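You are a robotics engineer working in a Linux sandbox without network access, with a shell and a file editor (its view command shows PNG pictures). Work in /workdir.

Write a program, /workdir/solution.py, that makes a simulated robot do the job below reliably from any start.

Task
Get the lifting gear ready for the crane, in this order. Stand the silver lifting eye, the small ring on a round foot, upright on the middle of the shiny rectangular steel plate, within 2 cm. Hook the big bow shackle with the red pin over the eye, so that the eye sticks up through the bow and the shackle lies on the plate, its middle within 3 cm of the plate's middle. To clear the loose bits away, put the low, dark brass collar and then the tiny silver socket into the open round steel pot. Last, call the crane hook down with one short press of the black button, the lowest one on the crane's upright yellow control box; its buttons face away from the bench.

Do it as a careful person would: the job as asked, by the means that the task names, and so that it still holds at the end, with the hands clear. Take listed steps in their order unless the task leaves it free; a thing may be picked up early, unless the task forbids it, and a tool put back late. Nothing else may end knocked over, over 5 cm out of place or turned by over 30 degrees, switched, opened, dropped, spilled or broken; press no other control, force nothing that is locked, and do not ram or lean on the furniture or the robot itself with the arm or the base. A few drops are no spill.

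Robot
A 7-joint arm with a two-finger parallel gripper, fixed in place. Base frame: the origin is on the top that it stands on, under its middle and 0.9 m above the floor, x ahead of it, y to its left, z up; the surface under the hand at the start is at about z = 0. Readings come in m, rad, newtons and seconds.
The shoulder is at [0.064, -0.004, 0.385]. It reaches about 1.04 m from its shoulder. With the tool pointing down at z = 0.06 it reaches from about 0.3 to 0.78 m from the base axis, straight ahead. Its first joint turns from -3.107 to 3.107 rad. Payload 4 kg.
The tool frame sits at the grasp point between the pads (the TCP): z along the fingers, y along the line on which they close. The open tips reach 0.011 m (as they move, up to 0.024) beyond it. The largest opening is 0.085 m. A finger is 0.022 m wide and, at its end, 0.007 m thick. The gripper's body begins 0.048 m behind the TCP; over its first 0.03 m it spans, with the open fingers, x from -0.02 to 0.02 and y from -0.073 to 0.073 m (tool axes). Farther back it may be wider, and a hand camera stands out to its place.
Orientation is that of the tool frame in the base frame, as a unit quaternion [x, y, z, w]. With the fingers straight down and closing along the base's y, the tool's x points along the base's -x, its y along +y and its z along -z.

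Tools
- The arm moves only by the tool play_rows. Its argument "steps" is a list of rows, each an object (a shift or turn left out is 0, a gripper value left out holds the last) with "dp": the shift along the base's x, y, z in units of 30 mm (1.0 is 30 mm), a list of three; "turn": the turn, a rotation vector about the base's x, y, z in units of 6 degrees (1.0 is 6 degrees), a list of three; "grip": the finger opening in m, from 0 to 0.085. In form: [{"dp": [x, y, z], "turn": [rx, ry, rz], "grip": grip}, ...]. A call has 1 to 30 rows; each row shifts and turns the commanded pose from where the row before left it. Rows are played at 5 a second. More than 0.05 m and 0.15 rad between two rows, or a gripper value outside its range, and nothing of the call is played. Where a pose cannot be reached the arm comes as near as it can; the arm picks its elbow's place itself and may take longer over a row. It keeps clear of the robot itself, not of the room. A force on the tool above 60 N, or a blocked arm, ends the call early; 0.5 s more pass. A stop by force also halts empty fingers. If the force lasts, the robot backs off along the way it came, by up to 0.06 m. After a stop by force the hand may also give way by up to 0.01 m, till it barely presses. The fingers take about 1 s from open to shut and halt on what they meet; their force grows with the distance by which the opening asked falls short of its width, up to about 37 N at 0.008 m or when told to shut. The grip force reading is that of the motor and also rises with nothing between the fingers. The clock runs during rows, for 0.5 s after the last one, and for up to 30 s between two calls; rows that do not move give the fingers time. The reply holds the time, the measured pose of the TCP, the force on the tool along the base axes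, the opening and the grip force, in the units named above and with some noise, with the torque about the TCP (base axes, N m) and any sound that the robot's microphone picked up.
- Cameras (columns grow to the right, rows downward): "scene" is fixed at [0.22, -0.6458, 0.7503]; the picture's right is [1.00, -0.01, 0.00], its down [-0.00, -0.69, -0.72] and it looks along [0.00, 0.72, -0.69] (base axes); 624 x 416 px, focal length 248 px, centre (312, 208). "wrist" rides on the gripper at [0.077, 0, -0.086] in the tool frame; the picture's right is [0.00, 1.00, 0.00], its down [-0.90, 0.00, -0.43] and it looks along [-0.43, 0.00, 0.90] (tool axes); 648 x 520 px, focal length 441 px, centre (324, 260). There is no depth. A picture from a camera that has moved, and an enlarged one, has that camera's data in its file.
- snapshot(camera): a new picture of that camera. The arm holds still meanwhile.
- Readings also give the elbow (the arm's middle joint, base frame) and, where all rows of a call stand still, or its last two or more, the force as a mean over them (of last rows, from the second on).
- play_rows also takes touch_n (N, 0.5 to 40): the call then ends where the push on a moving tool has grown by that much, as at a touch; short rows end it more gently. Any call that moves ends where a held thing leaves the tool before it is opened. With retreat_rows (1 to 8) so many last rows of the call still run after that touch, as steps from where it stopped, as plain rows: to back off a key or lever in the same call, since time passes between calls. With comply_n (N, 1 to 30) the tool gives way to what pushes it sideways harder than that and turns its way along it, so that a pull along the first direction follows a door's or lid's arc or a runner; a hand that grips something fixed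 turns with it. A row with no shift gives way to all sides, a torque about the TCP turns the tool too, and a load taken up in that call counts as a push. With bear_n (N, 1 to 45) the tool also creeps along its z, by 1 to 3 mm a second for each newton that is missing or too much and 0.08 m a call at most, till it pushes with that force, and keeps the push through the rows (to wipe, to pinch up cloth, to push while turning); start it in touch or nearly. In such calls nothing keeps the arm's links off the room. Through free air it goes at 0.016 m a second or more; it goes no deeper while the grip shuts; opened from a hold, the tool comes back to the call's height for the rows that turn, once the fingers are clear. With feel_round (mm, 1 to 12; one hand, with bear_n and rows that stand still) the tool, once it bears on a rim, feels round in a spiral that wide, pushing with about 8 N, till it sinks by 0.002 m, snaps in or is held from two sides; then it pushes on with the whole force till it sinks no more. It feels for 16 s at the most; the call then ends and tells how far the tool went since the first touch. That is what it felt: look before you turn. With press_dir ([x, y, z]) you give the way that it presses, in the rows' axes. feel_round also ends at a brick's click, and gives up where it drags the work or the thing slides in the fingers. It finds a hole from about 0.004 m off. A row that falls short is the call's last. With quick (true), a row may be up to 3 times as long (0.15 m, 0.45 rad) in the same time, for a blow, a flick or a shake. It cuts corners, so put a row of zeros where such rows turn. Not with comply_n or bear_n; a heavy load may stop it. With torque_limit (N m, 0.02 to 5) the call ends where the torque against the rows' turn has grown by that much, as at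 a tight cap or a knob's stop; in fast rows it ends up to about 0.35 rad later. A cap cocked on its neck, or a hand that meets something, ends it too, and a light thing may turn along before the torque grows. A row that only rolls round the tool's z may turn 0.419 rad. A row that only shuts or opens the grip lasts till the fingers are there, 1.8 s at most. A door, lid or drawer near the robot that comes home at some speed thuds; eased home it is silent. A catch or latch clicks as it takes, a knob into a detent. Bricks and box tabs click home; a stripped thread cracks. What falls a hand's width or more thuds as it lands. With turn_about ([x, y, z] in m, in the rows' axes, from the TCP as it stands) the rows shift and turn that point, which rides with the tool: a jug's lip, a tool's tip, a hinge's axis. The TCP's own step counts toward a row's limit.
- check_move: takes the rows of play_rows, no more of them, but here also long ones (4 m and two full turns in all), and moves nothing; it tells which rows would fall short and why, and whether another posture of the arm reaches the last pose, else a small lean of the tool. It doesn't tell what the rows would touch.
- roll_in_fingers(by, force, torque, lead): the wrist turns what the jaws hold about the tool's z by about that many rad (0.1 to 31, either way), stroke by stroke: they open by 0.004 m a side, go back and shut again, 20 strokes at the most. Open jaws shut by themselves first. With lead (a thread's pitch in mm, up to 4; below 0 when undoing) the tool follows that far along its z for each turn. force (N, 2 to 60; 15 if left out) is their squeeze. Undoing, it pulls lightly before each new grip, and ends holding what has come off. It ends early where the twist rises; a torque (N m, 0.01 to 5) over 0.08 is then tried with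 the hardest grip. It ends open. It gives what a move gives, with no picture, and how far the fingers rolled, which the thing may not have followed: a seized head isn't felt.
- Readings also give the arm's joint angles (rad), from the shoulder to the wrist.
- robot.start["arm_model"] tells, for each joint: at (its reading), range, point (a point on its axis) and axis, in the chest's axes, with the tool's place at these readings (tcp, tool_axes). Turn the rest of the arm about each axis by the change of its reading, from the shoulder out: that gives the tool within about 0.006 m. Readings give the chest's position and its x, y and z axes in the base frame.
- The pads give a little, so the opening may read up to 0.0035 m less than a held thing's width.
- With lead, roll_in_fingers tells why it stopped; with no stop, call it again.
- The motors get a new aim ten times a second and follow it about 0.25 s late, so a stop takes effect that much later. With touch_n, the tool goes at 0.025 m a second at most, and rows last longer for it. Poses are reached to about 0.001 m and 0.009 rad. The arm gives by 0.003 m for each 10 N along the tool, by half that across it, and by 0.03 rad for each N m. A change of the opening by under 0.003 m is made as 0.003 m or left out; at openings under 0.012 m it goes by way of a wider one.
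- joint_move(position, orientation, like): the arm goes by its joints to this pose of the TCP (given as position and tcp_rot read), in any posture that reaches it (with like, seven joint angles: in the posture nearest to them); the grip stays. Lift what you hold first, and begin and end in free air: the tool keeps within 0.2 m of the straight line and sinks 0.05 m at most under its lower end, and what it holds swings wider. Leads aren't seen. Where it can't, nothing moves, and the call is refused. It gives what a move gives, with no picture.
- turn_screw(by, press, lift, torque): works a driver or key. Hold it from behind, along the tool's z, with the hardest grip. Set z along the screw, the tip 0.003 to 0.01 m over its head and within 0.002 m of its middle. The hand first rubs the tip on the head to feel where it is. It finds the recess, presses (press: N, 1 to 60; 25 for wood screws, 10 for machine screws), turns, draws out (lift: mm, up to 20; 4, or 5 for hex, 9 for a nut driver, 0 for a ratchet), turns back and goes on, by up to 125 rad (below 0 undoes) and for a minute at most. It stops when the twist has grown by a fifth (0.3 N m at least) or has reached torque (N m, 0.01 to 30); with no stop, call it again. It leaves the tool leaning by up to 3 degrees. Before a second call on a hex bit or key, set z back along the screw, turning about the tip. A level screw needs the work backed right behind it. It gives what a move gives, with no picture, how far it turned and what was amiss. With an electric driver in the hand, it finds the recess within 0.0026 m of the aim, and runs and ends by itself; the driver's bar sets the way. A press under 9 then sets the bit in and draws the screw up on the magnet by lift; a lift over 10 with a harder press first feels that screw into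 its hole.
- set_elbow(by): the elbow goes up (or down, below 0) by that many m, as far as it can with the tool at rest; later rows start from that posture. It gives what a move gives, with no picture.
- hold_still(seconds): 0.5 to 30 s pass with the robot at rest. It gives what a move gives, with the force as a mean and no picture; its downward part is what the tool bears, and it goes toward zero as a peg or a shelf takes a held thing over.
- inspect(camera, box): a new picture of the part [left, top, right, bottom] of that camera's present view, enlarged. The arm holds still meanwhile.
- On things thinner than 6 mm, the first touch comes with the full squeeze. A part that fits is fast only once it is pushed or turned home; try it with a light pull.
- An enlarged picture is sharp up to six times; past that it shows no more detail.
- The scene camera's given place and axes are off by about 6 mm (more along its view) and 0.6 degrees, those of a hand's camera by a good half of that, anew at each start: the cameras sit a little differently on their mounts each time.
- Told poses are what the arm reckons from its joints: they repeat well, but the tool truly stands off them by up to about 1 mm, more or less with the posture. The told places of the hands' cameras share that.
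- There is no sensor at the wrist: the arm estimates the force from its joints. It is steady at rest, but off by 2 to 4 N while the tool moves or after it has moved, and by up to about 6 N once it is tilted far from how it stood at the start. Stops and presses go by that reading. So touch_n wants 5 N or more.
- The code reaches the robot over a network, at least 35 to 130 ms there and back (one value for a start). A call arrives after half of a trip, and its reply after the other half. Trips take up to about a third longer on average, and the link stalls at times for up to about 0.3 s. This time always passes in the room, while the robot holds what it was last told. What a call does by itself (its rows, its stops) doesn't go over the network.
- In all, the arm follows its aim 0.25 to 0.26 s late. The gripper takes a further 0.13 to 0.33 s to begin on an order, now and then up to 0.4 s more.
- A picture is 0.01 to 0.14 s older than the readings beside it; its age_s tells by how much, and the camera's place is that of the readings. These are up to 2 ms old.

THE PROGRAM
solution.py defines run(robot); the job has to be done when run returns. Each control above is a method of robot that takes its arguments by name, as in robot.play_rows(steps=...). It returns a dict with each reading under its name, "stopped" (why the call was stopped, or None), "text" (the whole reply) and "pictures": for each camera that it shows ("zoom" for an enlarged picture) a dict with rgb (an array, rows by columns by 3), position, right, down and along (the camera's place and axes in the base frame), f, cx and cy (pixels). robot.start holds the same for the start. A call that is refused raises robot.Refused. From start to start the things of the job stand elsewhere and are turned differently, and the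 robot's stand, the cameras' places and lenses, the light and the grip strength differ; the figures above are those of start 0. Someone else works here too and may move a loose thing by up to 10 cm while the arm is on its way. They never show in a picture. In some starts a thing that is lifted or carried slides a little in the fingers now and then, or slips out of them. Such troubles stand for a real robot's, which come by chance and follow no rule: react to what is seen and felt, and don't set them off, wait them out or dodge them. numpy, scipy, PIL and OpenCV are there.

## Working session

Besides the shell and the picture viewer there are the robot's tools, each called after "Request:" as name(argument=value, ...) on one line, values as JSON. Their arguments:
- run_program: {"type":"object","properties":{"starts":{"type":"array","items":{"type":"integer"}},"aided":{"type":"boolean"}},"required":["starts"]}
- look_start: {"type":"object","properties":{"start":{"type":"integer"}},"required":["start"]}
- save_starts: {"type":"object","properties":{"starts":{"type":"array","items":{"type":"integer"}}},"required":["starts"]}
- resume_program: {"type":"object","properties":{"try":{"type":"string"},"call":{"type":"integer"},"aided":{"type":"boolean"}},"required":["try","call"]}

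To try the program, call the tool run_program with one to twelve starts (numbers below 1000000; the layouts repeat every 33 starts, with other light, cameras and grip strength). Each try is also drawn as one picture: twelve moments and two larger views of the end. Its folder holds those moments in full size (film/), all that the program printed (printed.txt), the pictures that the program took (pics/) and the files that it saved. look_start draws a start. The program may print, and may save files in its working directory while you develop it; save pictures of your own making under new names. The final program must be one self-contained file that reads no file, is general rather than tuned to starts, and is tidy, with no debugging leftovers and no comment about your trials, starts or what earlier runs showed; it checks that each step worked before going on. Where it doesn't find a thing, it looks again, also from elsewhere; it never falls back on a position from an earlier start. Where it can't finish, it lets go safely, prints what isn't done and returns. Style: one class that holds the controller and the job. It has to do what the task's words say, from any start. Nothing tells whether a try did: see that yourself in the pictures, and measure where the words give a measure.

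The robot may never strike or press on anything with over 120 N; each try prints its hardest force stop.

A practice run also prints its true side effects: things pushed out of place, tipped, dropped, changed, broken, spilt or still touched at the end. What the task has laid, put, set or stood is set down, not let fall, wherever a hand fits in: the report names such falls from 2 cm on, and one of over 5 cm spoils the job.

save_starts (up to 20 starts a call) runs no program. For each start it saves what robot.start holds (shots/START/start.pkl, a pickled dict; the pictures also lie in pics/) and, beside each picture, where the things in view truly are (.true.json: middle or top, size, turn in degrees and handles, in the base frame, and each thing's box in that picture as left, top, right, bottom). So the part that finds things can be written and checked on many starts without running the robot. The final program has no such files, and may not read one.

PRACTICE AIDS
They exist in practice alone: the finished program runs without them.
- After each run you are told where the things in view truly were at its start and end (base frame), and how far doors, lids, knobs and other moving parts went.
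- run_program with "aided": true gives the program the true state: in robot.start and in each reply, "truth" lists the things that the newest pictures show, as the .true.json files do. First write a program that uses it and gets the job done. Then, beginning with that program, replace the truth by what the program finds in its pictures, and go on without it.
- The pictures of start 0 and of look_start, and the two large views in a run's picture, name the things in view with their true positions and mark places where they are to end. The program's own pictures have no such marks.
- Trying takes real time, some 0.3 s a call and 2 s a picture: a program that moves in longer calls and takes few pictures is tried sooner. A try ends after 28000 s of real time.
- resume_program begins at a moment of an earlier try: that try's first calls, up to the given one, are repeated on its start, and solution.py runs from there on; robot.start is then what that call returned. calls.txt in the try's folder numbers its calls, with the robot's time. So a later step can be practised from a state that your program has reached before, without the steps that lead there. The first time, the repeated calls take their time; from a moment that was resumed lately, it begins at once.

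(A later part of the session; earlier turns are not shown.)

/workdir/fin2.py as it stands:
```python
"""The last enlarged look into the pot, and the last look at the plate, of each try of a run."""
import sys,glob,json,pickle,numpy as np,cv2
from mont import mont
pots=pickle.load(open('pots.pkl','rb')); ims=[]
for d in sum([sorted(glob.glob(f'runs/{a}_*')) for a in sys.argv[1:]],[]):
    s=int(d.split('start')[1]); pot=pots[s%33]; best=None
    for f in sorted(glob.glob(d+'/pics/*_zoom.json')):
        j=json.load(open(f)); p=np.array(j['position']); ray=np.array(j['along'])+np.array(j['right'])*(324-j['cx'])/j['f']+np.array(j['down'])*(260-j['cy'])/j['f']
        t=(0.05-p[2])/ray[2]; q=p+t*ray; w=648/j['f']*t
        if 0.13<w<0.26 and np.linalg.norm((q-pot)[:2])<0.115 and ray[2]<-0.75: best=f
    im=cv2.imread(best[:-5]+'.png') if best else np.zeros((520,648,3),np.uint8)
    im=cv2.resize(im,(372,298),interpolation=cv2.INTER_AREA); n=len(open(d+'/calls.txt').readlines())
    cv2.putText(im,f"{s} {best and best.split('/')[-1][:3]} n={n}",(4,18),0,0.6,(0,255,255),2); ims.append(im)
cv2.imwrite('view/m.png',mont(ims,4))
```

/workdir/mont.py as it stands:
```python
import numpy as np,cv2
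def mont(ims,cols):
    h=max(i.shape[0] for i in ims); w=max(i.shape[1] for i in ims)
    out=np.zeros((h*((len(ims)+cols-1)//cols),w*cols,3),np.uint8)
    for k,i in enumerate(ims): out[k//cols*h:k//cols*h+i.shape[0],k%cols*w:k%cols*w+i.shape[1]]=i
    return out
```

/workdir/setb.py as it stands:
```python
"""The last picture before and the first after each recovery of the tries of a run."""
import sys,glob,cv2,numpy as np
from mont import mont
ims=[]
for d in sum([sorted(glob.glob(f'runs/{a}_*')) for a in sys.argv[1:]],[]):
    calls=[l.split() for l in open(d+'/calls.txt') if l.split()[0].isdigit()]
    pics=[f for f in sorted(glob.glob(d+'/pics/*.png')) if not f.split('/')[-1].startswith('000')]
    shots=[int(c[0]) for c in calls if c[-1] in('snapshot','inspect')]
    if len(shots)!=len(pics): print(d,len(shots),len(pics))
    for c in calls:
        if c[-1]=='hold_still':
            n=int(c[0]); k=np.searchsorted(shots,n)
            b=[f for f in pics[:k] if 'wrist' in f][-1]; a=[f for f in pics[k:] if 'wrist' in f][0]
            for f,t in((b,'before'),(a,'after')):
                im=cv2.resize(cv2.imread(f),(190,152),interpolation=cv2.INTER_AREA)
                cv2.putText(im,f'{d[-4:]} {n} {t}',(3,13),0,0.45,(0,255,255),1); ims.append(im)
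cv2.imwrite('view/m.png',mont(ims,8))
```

View /workdir/view/m.png

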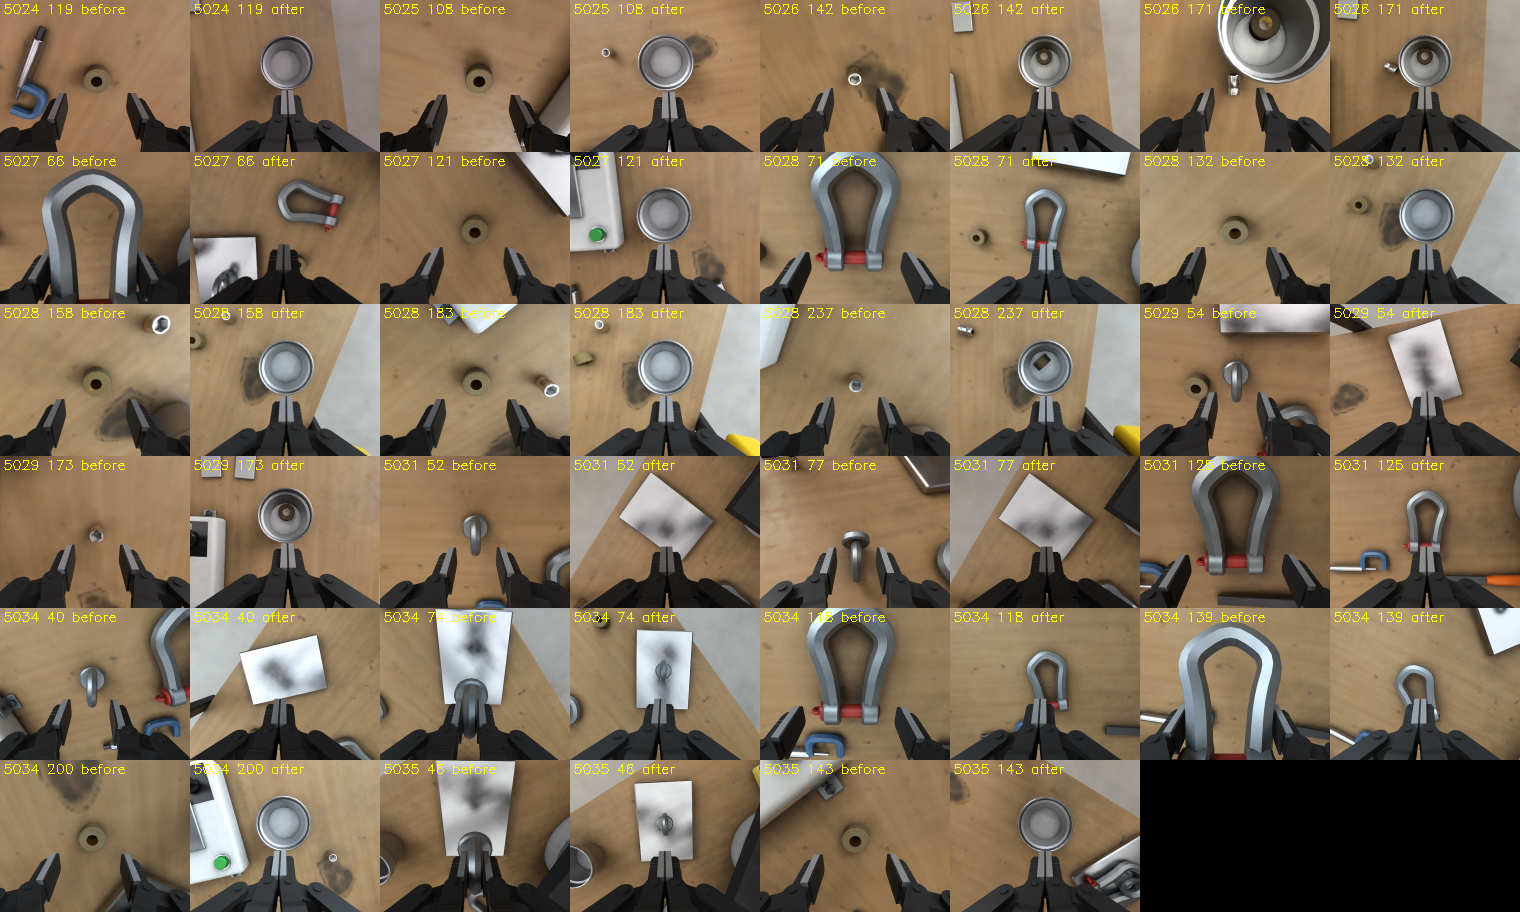

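Request:
run_program(starts=[5036,5037,5038,5039,5040,5041,5042,5043,5044])

```text
start 5036: the program ran to its end; ended at 329 s after 181 calls; force stops 0; side effects: none; picture: runs/039_start5036/film.png
truly, at the start (base frame, m): lifting eye middle [0.4, 0.32, 0.031], turned -49.0 degrees; jig plate middle [0.385, 0.12, 0.01], turned -7.0 degrees; big bow shackle middle [0.098, 0.272, 0.014], turned -90.0 degrees; brass collar middle [0.789, 0.173, 0.01], turned 93.0 degrees; oil pot middle [0.636, -0.035, 0.04], turned 99.0 degrees; socket middle [0.552, 0.104, 0.014], turned 140.0 degrees; dot marker stylus middle [0.78, 0.32, 0.174], slid to 0.0 (shut 0.0, open 0.058); dot marker mark button middle [0.695, 0.255, 0.059], slid to -0.0 (shut 0.0, open 0.005); micrometer middle [0.448, 0.415, 0.008], turned -3.0 degrees
truly, at the end (base frame, m): lifting eye middle [0.386, 0.121, 0.051], turned -7.0 degrees; jig plate middle [0.385, 0.12, 0.01], turned -7.0 degrees; big bow shackle middle [0.372, 0.122, 0.034], turned -6.0 degrees; oil pot middle [0.637, -0.037, 0.04], turned 100.0 degrees; crane hoist down button middle [0.508, -0.244, 0.16], slid to -0.0 (shut 0.0, open 0.005); crane hoist up button middle [0.508, -0.244, 0.23], slid to -0.0 (shut 0.0, open 0.005); crane emergency stop middle [0.508, -0.27, 0.31], slid to 0.0 (shut 0.0, open 0.012)
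truly, parts that move: dot marker stylus slides from 0 (shut) to 58 (open) mm: 0 at the start, 0 to 0 on the way, 0 at the end; dot marker mark button slides from 0 (shut) to 5 (open) mm: -0 at the start, -0 to -0 on the way, -0 at the end; crane emergency stop slides from 0 (shut) to 12 (open) mm: 0 at the start, 0 to 0 on the way, 0 at the end; dot marker power switch turns from 0 (shut) to 90 (open) degrees: 0 at the start, 0 to 0 on the way, 0 at the end; crane hoist down button slides from 0 (shut) to 5 (open) mm: -0 at the start, -0 to -0 on the way, -0 at the end; crane hoist up button slides from 0 (shut) to 5 (open) mm: -0 at the start, -0 to -0 on the way, -0 at the end

start 5037: the program ran to its end; ended at 252 s after 163 calls; force stops 0; side effects: none; picture: runs/039_start5037/film.png
truly, at the start (base frame, m): lifting eye middle [0.554, -0.003, 0.031], turned 163.0 degrees; jig plate middle [0.427, -0.263, 0.01], turned 103.0 degrees; big bow shackle middle [0.422, 0.192, 0.014], turned -90.0 degrees; brass collar middle [0.553, -0.091, 0.01], turned 8.0 degrees; oil pot middle [0.598, -0.28, 0.04], turned -170.0 degrees; socket middle [0.887, -0.246, 0.014], turned -66.0 degrees; crane hoist down button middle [0.558, -0.444, 0.16], slid to -0.0 (shut 0.0, open 0.005); crane hoist up button middle [0.558, -0.444, 0.23], slid to -0.0 (shut 0.0, open 0.005)
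truly, at the end (base frame, m): lifting eye middle [0.43, -0.262, 0.051], turned 103.0 degrees; jig plate middle [0.427, -0.263, 0.01], turned 103.0 degrees; big bow shackle middle [0.428, -0.25, 0.034], turned -77.0 degrees; oil pot middle [0.601, -0.278, 0.04], turned -172.0 degrees; crane hoist down button middle [0.558, -0.444, 0.16], slid to -0.0 (shut 0.0, open 0.005); crane hoist up button middle [0.558, -0.444, 0.23], slid to -0.0 (shut 0.0, open 0.005); crane emergency stop middle [0.558, -0.47, 0.31], slid to 0.0 (shut 0.0, open 0.012)
truly, parts that move: crane hoist down button slides from 0 (shut) to 5 (open) mm: -0 at the start, -0 to -0 on the way, -0 at the end; crane hoist up button slides from 0 (shut) to 5 (open) mm: -0 at the start, -0 to -0 on the way, -0 at the end; dot marker mark button slides from 0 (shut) to 5 (open) mm: -0 at the start, -0 to -0 on the way, -0 at the end; crane emergency stop slides from 0 (shut) to 12 (open) mm: 0 at the start, 0 to 0 on the way, 0 at the end; dot marker power switch turns from 0 (shut) to 90 (open) degrees: 0 at the start, 0 to 0 on the way, 0 at the end; dot marker stylus slides from 0 (shut) to 58 (open) mm: 0 at the start, 0 to 0 on the way, 0 at the end; demagnetiser power switch turns from 0 (shut) to 90 (open) degrees: 90 at the start, 90 to 90 on the way, 90 at the end

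start 5038: the program ran to its end; ended at 240 s after 154 calls; force stops 0; side effects: none; picture: runs/039_start5038/film.png
truly, at the start (base frame, m): lifting eye middle [0.523, -0.056, 0.031], turned 156.0 degrees; jig plate middle [0.37, -0.2, 0.01], turned 160.0 degrees; big bow shackle middle [0.317, -0.001, 0.014], turned -90.0 degrees; brass collar middle [0.753, -0.079, 0.01], turned -76.0 degrees; oil pot middle [0.818, -0.242, 0.04], turned 175.0 degrees; socket middle [0.804, -0.143, 0.014], turned 96.0 degrees; crane hoist down button middle [0.558, -0.494, 0.16], slid to -0.0 (shut 0.0, open 0.005); crane hoist up button middle [0.558, -0.494, 0.23], slid to -0.0 (shut 0.0, open 0.005); crane emergency stop middle [0.558, -0.52, 0.31], slid to 0.0 (shut 0.0, open 0.012); dot marker mark button middle [0.745, 0.005, 0.059], slid to -0.0 (shut 0.0, open 0.005); dot marker stylus middle [0.83, 0.07, 0.174], slid to 0.0 (shut 0.0, open 0.058)
truly, at the end (base frame, m): lifting eye middle [0.369, -0.202, 0.051], turned 160.0 degrees; jig plate middle [0.37, -0.2, 0.01], turned 160.0 degrees; big bow shackle middle [0.357, -0.198, 0.034], turned -20.0 degrees; oil pot middle [0.819, -0.242, 0.04], turned 175.0 degrees; crane hoist down button middle [0.558, -0.494, 0.16], slid to -0.0 (shut 0.0, open 0.005); crane hoist up button middle [0.558, -0.494, 0.23], slid to -0.0 (shut 0.0, open 0.005); crane emergency stop middle [0.558, -0.52, 0.31], slid to 0.0 (shut 0.0, open 0.012)
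truly, parts that move: crane hoist down button slides from 0 (shut) to 5 (open) mm: -0 at the start, -0 to -0 on the way, -0 at the end; crane hoist up button slides from 0 (shut) to 5 (open) mm: -0 at the start, -0 to -0 on the way, -0 at the end; crane emergency stop slides from 0 (shut) to 12 (open) mm: 0 at the start, 0 to 0 on the way, 0 at the end; dot marker mark button slides from 0 (shut) to 5 (open) mm: -0 at the start, -0 to -0 on the way, -0 at the end; dot marker stylus slides from 0 (shut) to 58 (open) mm: 0 at the start, 0 to 0 on the way, 0 at the end; dot marker power switch turns from 0 (shut) to 90 (open) degrees: 0 at the start, 0 to 0 on the way, 0 at the end

start 5039: the program ran to its end; ended at 378 s after 267 calls; force stops 0; side effects: none; picture: runs/039_start5039/film.png
truly, at the start (base frame, m): lifting eye middle [0.542, -0.129, 0.031], turned 13.0 degrees; jig plate middle [0.379, -0.281, 0.01], turned -49.0 degrees; big bow shackle middle [0.342, 0.008, 0.014], turned -90.0 degrees; brass collar middle [0.708, -0.342, 0.01], turned -67.0 degrees; oil pot middle [0.842, -0.329, 0.04], turned -80.0 degrees; socket middle [0.56, -0.22, 0.014], turned 134.0 degrees; crane hoist down button middle [0.558, -0.494, 0.16], slid to -0.0 (shut 0.0, open 0.005); micrometer middle [0.546, 0.094, 0.008], turned -3.0 degrees; dot marker stylus middle [0.83, 0.07, 0.174], slid to 0.0 (shut 0.0, open 0.058); dot marker mark button middle [0.745, 0.005, 0.059], slid to -0.0 (shut 0.0, open 0.005); paste tin middle [0.57, 0.28, 0.035], turned -3.0 degrees; dot marker power switch middle [0.905, 0.02, 0.065], turned to 0.0 degrees (shut 0.0, open 90.0)
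truly, at the end (base frame, m): lifting eye middle [0.377, -0.279, 0.051], turned -49.0 degrees; jig plate middle [0.379, -0.281, 0.01], turned -49.0 degrees; big bow shackle middle [0.368, -0.268, 0.034], turned -49.0 degrees; oil pot middle [0.845, -0.327, 0.04], turned -82.0 degrees; crane hoist down button middle [0.558, -0.494, 0.16], slid to -0.0 (shut 0.0, open 0.005); crane hoist up button middle [0.558, -0.494, 0.23], slid to -0.0 (shut 0.0, open 0.005); crane emergency stop middle [0.558, -0.52, 0.31], slid to 0.0 (shut 0.0, open 0.012)
truly, parts that move: crane hoist down button slides from 0 (shut) to 5 (open) mm: -0 at the start, -0 to -0 on the way, -0 at the end; dot marker stylus slides from 0 (shut) to 58 (open) mm: 0 at the start, 0 to 0 on the way, 0 at the end; dot marker mark button slides from 0 (shut) to 5 (open) mm: -0 at the start, -0 to -0 on the way, -0 at the end; dot marker power switch turns from 0 (shut) to 90 (open) degrees: 0 at the start, 0 to 0 on the way, 0 at the end; crane emergency stop slides from 0 (shut) to 12 (open) mm: 0 at the start, 0 to 0 on the way, 0 at the end; crane hoist up button slides from 0 (shut) to 5 (open) mm: -0 at the start, -0 to -0 on the way, -0 at the end; main bench gauge drawer slides from 0 (shut) to 400 (open) mm: 0 at the start, 0 to 0 on the way, 0 at the end

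start 5040: the program ran to its end; ended at 239 s after 159 calls; force stops 0; side effects: none; picture: runs/039_start5040/film.png
truly, at the start (base frame, m): lifting eye middle [0.455, 0.007, 0.031], turned 39.0 degrees; jig plate middle [0.369, -0.264, 0.01], turned 117.0 degrees; big bow shackle middle [0.32, 0.0, 0.014], turned -90.0 degrees; brass collar middle [0.645, 0.087, 0.01], turned -38.0 degrees; oil pot middle [0.687, -0.266, 0.04], turned -139.0 degrees; socket middle [0.816, -0.291, 0.014], turned -72.0 degrees; crane hoist down button middle [0.558, -0.494, 0.16], slid to -0.0 (shut 0.0, open 0.005); dot marker mark button middle [0.745, 0.005, 0.059], slid to -0.0 (shut 0.0, open 0.005); dot marker stylus middle [0.83, 0.07, 0.174], slid to 0.0 (shut 0.0, open 0.058); micrometer middle [0.498, 0.135, 0.008], turned -3.0 degrees; paste tin middle [0.57, 0.28, 0.035], turned -3.0 degrees; dot marker power switch middle [0.905, 0.02, 0.065], turned to 0.0 degrees (shut 0.0, open 90.0)
truly, at the end (base frame, m): lifting eye middle [0.369, -0.263, 0.051], turned -63.0 degrees; jig plate middle [0.369, -0.264, 0.01], turned 117.0 degrees; big bow shackle middle [0.363, -0.252, 0.034], turned -64.0 degrees; oil pot middle [0.687, -0.264, 0.04], turned -140.0 degrees; crane hoist down button middle [0.558, -0.494, 0.16], slid to -0.0 (shut 0.0, open 0.005); crane hoist up button middle [0.558, -0.494, 0.23], slid to -0.0 (shut 0.0, open 0.005); crane emergency stop middle [0.558, -0.52, 0.31], slid to 0.0 (shut 0.0, open 0.012)
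truly, parts that move: crane hoist down button slides from 0 (shut) to 5 (open) mm: -0 at the start, -0 to -0 on the way, -0 at the end; dot marker mark button slides from 0 (shut) to 5 (open) mm: -0 at the start, -0 to -0 on the way, -0 at the end; dot marker stylus slides from 0 (shut) to 58 (open) mm: 0 at the start, 0 to 0 on the way, 0 at the end; dot marker power switch turns from 0 (shut) to 90 (open) degrees: 0 at the start, 0 to 0 on the way, 0 at the end; crane emergency stop slides from 0 (shut) to 12 (open) mm: 0 at the start, 0 to 0 on the way, 0 at the end; crane hoist up button slides from 0 (shut) to 5 (open) mm: -0 at the start, -0 to -0 on the way, -0 at the end; main bench gauge drawer slides from 0 (shut) to 400 (open) mm: 0 at the start, 0 to 0 on the way, 0 at the end

start 5041: the program ran to its end; ended at 256 s after 169 calls; force stops 0; side effects: none; picture: runs/039_start5041/film.png
truly, at the start (base frame, m): lifting eye middle [0.44, 0.081, 0.031], turned 40.0 degrees; jig plate middle [0.423, -0.324, 0.01], turned 157.0 degrees; big bow shackle middle [0.497, -0.067, 0.014], turned -90.0 degrees; brass collar middle [0.612, 0.15, 0.01], turned 25.0 degrees; oil pot middle [0.759, -0.143, 0.04], turned 145.0 degrees; socket middle [0.392, -0.049, 0.014], turned -18.0 degrees; crane hoist down button middle [0.558, -0.494, 0.16], slid to -0.0 (shut 0.0, open 0.005); crane emergency stop middle [0.558, -0.52, 0.31], slid to 0.0 (shut 0.0, open 0.012); crane hoist up button middle [0.558, -0.494, 0.23], slid to -0.0 (shut 0.0, open 0.005)
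truly, at the end (base frame, m): lifting eye middle [0.426, -0.326, 0.051], turned -22.0 degrees; jig plate middle [0.423, -0.324, 0.01], turned 157.0 degrees; big bow shackle middle [0.413, -0.321, 0.034], turned -22.0 degrees; brass collar middle [0.759, -0.131, 0.016], turned -159.0 degrees; oil pot middle [0.758, -0.143, 0.04], turned 145.0 degrees; crane hoist down button middle [0.558, -0.494, 0.16], slid to -0.0 (shut 0.0, open 0.005); crane hoist up button middle [0.558, -0.494, 0.23], slid to -0.0 (shut 0.0, open 0.005); crane emergency stop middle [0.558, -0.52, 0.31], slid to 0.0 (shut 0.0, open 0.012)
truly, parts that move: crane hoist down button slides from 0 (shut) to 5 (open) mm: -0 at the start, -0 to -0 on the way, -0 at the end; crane emergency stop slides from 0 (shut) to 12 (open) mm: 0 at the start, 0 to 0 on the way, 0 at the end; crane hoist up button slides from 0 (shut) to 5 (open) mm: -0 at the start, -0 to -0 on the way, -0 at the end; dot marker mark button slides from 0 (shut) to 5 (open) mm: -0 at the start, -0 to -0 on the way, -0 at the end; dot marker stylus slides from 0 (shut) to 58 (open) mm: 0 at the start, 0 to 0 on the way, 0 at the end; dot marker power switch turns from 0 (shut) to 90 (open) degrees: 0 at the start, 0 to 0 on the way, 0 at the end

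start 5042: the program ran to its end; ended at 316 s after 221 calls; force stops 0; side effects: none; picture: runs/039_start5042/film.png
truly, at the start (base frame, m): lifting eye middle [0.33, -0.336, 0.031], turned -73.0 degrees; jig plate middle [0.015, -0.418, 0.01], turned 132.0 degrees; big bow shackle middle [0.1, -0.244, 0.014], turned -135.0 degrees; brass collar middle [0.253, -0.563, 0.01], turned -135.0 degrees; oil pot middle [0.274, -0.677, 0.04], turned 73.0 degrees; socket middle [0.356, -0.761, 0.014], turned 70.0 degrees
truly, at the end (base frame, m): lifting eye middle [0.013, -0.419, 0.051], turned -48.0 degrees; jig plate middle [0.015, -0.418, 0.01], turned 132.0 degrees; big bow shackle middle [0.02, -0.428, 0.034], turned 132.0 degrees; oil pot middle [0.274, -0.677, 0.04], turned 73.0 degrees; crane hoist up button middle [0.117, -0.743, 0.23], slid to -0.0 (shut 0.0, open 0.005); crane emergency stop middle [0.098, -0.762, 0.31], slid to 0.0 (shut 0.0, open 0.012)
truly, parts that move: crane emergency stop slides from 0 (shut) to 12 (open) mm: 0 at the start, 0 to 0 on the way, 0 at the end; dot marker mark button slides from 0 (shut) to 5 (open) mm: -0 at the start, -0 to -0 on the way, -0 at the end; crane hoist down button slides from 0 (shut) to 5 (open) mm: -0 at the start, -0 to -0 on the way, -0 at the end; crane hoist up button slides from 0 (shut) to 5 (open) mm: -0 at the start, -0 to -0 on the way, -0 at the end

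start 5043: the program ran to its end; ended at 313 s after 194 calls; force stops 0; side effects: none; picture: runs/039_start5043/film.png
truly, at the start (base frame, m): lifting eye middle [0.559, 0.15, 0.031], turned 90.0 degrees; jig plate middle [0.308, -0.118, 0.01], turned 170.0 degrees; big bow shackle middle [0.408, 0.125, 0.014], turned -90.0 degrees; brass collar middle [0.599, 0.014, 0.01], turned -26.0 degrees; oil pot middle [0.884, -0.146, 0.04], turned 80.0 degrees; socket middle [0.742, -0.186, 0.014], turned 150.0 degrees; crane hoist down button middle [0.458, -0.294, 0.16], slid to -0.0 (shut 0.0, open 0.005); crane emergency stop middle [0.458, -0.32, 0.31], slid to 0.0 (shut 0.0, open 0.012); crane hoist up button middle [0.458, -0.294, 0.23], slid to -0.0 (shut 0.0, open 0.005)
truly, at the end (base frame, m): lifting eye middle [0.306, -0.116, 0.051], turned -10.0 degrees; jig plate middle [0.308, -0.118, 0.01], turned 170.0 degrees; big bow shackle middle [0.294, -0.113, 0.034], turned -10.0 degrees; oil pot middle [0.885, -0.148, 0.04], turned 82.0 degrees; crane hoist down button middle [0.458, -0.294, 0.16], slid to -0.0 (shut 0.0, open 0.005); crane hoist up button middle [0.458, -0.294, 0.23], slid to -0.0 (shut 0.0, open 0.005); crane emergency stop middle [0.458, -0.32, 0.31], slid to 0.0 (shut 0.0, open 0.012)
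truly, parts that move: crane hoist down button slides from 0 (shut) to 5 (open) mm: -0 at the start, -0 to -0 on the way, -0 at the end; crane emergency stop slides from 0 (shut) to 12 (open) mm: 0 at the start, 0 to 0 on the way, 0 at the end; crane hoist up button slides from 0 (shut) to 5 (open) mm: -0 at the start, -0 to -0 on the way, -0 at the end; dot marker mark button slides from 0 (shut) to 5 (open) mm: -0 at the start, -0 to -0 on the way, -0 at the end; dot marker stylus slides from 0 (shut) to 58 (open) mm: 0 at the start, 0 to 0 on the way, 0 at the end; dot marker power switch turns from 0 (shut) to 90 (open) degrees: 0 at the start, 0 to 0 on the way, 0 at the end; main bench gauge drawer slides from 0 (shut) to 400 (open) mm: 0 at the start, 0 to 0 on the way, 0 at the end

start 5044: the program ran to its end; ended at 349 s after 244 calls; force stops 0; side effects: none; picture: runs/039_start5044/film.png
truly, at the start (base frame, m): lifting eye middle [0.448, -0.063, 0.031], turned -92.0 degrees; jig plate middle [0.278, -0.22, 0.01], turned -154.0 degrees; big bow shackle middle [0.312, 0.062, 0.014], turned -90.0 degrees; brass collar middle [0.778, -0.11, 0.01], turned 87.0 degrees; oil pot middle [0.632, -0.174, 0.04], turned 90.0 degrees; socket middle [0.624, -0.028, 0.014], turned 41.0 degrees; crane hoist down button middle [0.608, -0.444, 0.16], slid to -0.0 (shut 0.0, open 0.005); crane emergency stop middle [0.608, -0.47, 0.31], slid to 0.0 (shut 0.0, open 0.012); crane hoist up button middle [0.608, -0.444, 0.23], slid to -0.0 (shut 0.0, open 0.005)
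truly, at the end (base frame, m): lifting eye middle [0.279, -0.219, 0.051], turned -154.0 degrees; jig plate middle [0.278, -0.22, 0.01], turned -154.0 degrees; big bow shackle middle [0.291, -0.214, 0.034], turned -155.0 degrees; brass collar middle [0.62, -0.173, 0.016], turned 113.0 degrees; oil pot middle [0.632, -0.174, 0.04], turned 91.0 degrees; socket middle [0.651, -0.182, 0.02], turned 35.0 degrees; crane hoist down button middle [0.608, -0.444, 0.16], slid to -0.0 (shut 0.0, open 0.005); crane hoist up button middle [0.608, -0.444, 0.23], slid to -0.0 (shut 0.0, open 0.005); crane emergency stop middle [0.608, -0.47, 0.31], slid to 0.0 (shut 0.0, open 0.012)
truly, parts that move: crane hoist down button slides from 0 (shut) to 5 (open) mm: -0 at the start, -0 to -0 on the way, -0 at the end; crane emergency stop slides from 0 (shut) to 12 (open) mm: 0 at the start, 0 to 0 on the way, 0 at the end; crane hoist up button slides from 0 (shut) to 5 (open) mm: -0 at the start, -0 to -0 on the way, -0 at the end; dot marker mark button slides from 0 (shut) to 5 (open) mm: -0 at the start, -0 to -0 on the way, -0 at the end; main bench gauge drawer slides from 0 (shut) to 400 (open) mm: 0 at the start, 0 to 0 on the way, 0 at the end; dot marker stylus slides from 0 (shut) to 58 (open) mm: 0 at the start, 0 to 0 on the way, 0 at the end; dot marker power switch turns from 0 (shut) to 90 (open) degrees: 0 at the start, 0 to 0 on the way, 0 at the end
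```

```bash
cd /workdir && md5sum solution.py runs/039_start5044/solution.py runs/034_start5012/solution.py && for d in runs/039_*; do echo "$d printed:[$(cat $d/printed.txt 2>/dev/null | head -3)] holds: $(grep hold_still $d/calls.txt | cut -d' ' -f1 | tr '\n' ' ')"; done; python setb.py 039; cp view/m.png view/a.png; OMP_NUM_THREADS=1 python fin2.py 039
```

```text
75e704ec72b222d541040c251e554aa3  solution.py
75e704ec72b222d541040c251e554aa3  runs/039_start5044/solution.py
75e704ec72b222d541040c251e554aa3  runs/034_start5012/solution.py
runs/039_start5036 printed:[] holds: 
runs/039_start5037 printed:[] holds: 
runs/039_start5038 printed:[] holds: 
runs/039_start5039 printed:[] holds: 83 100 157 185 
runs/039_start5040 printed:[] holds: 
runs/039_start5041 printed:[] holds: 
runs/039_start5042 printed:[] holds: 63 117 171 
runs/039_start5043 printed:[] holds: 
runs/039_start5044 printed:[] holds: 42 64 109 124 139 
```

View /workdir/view/m.png

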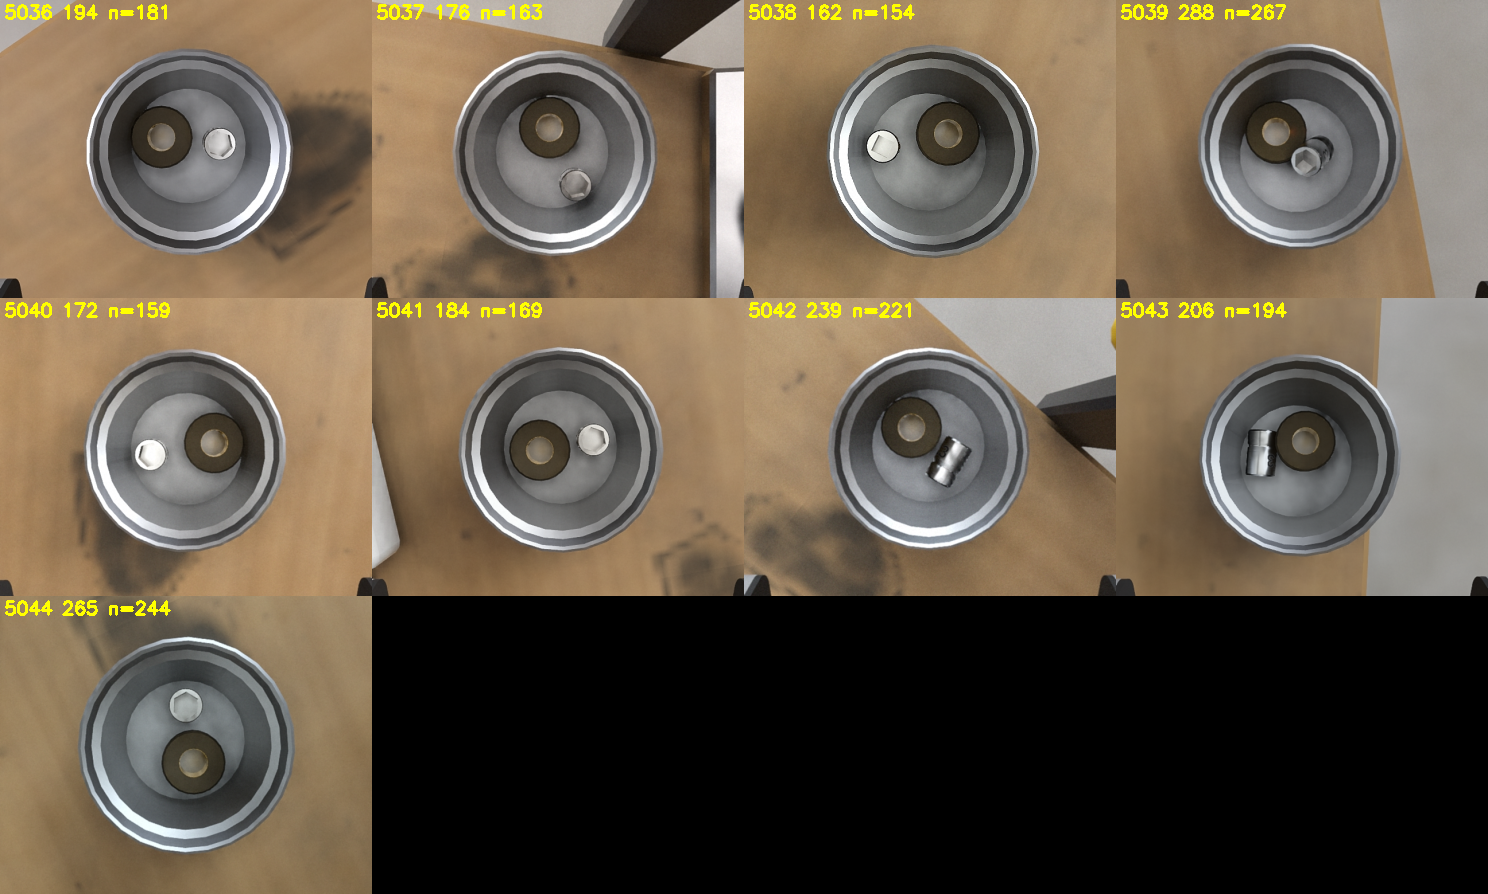

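View /workdir/view/a.png

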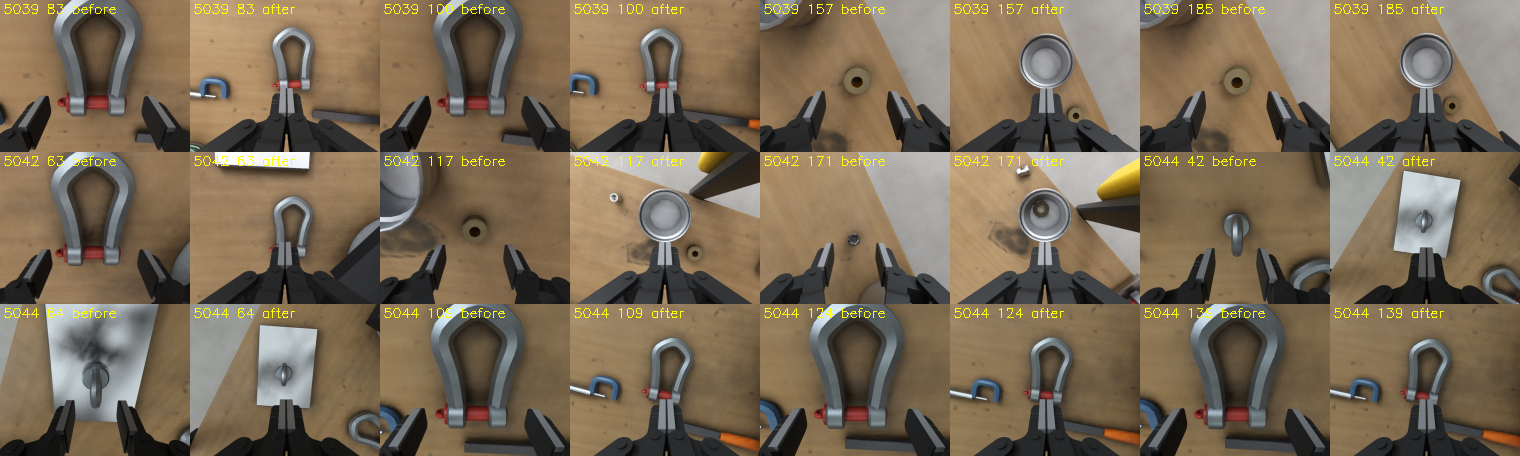

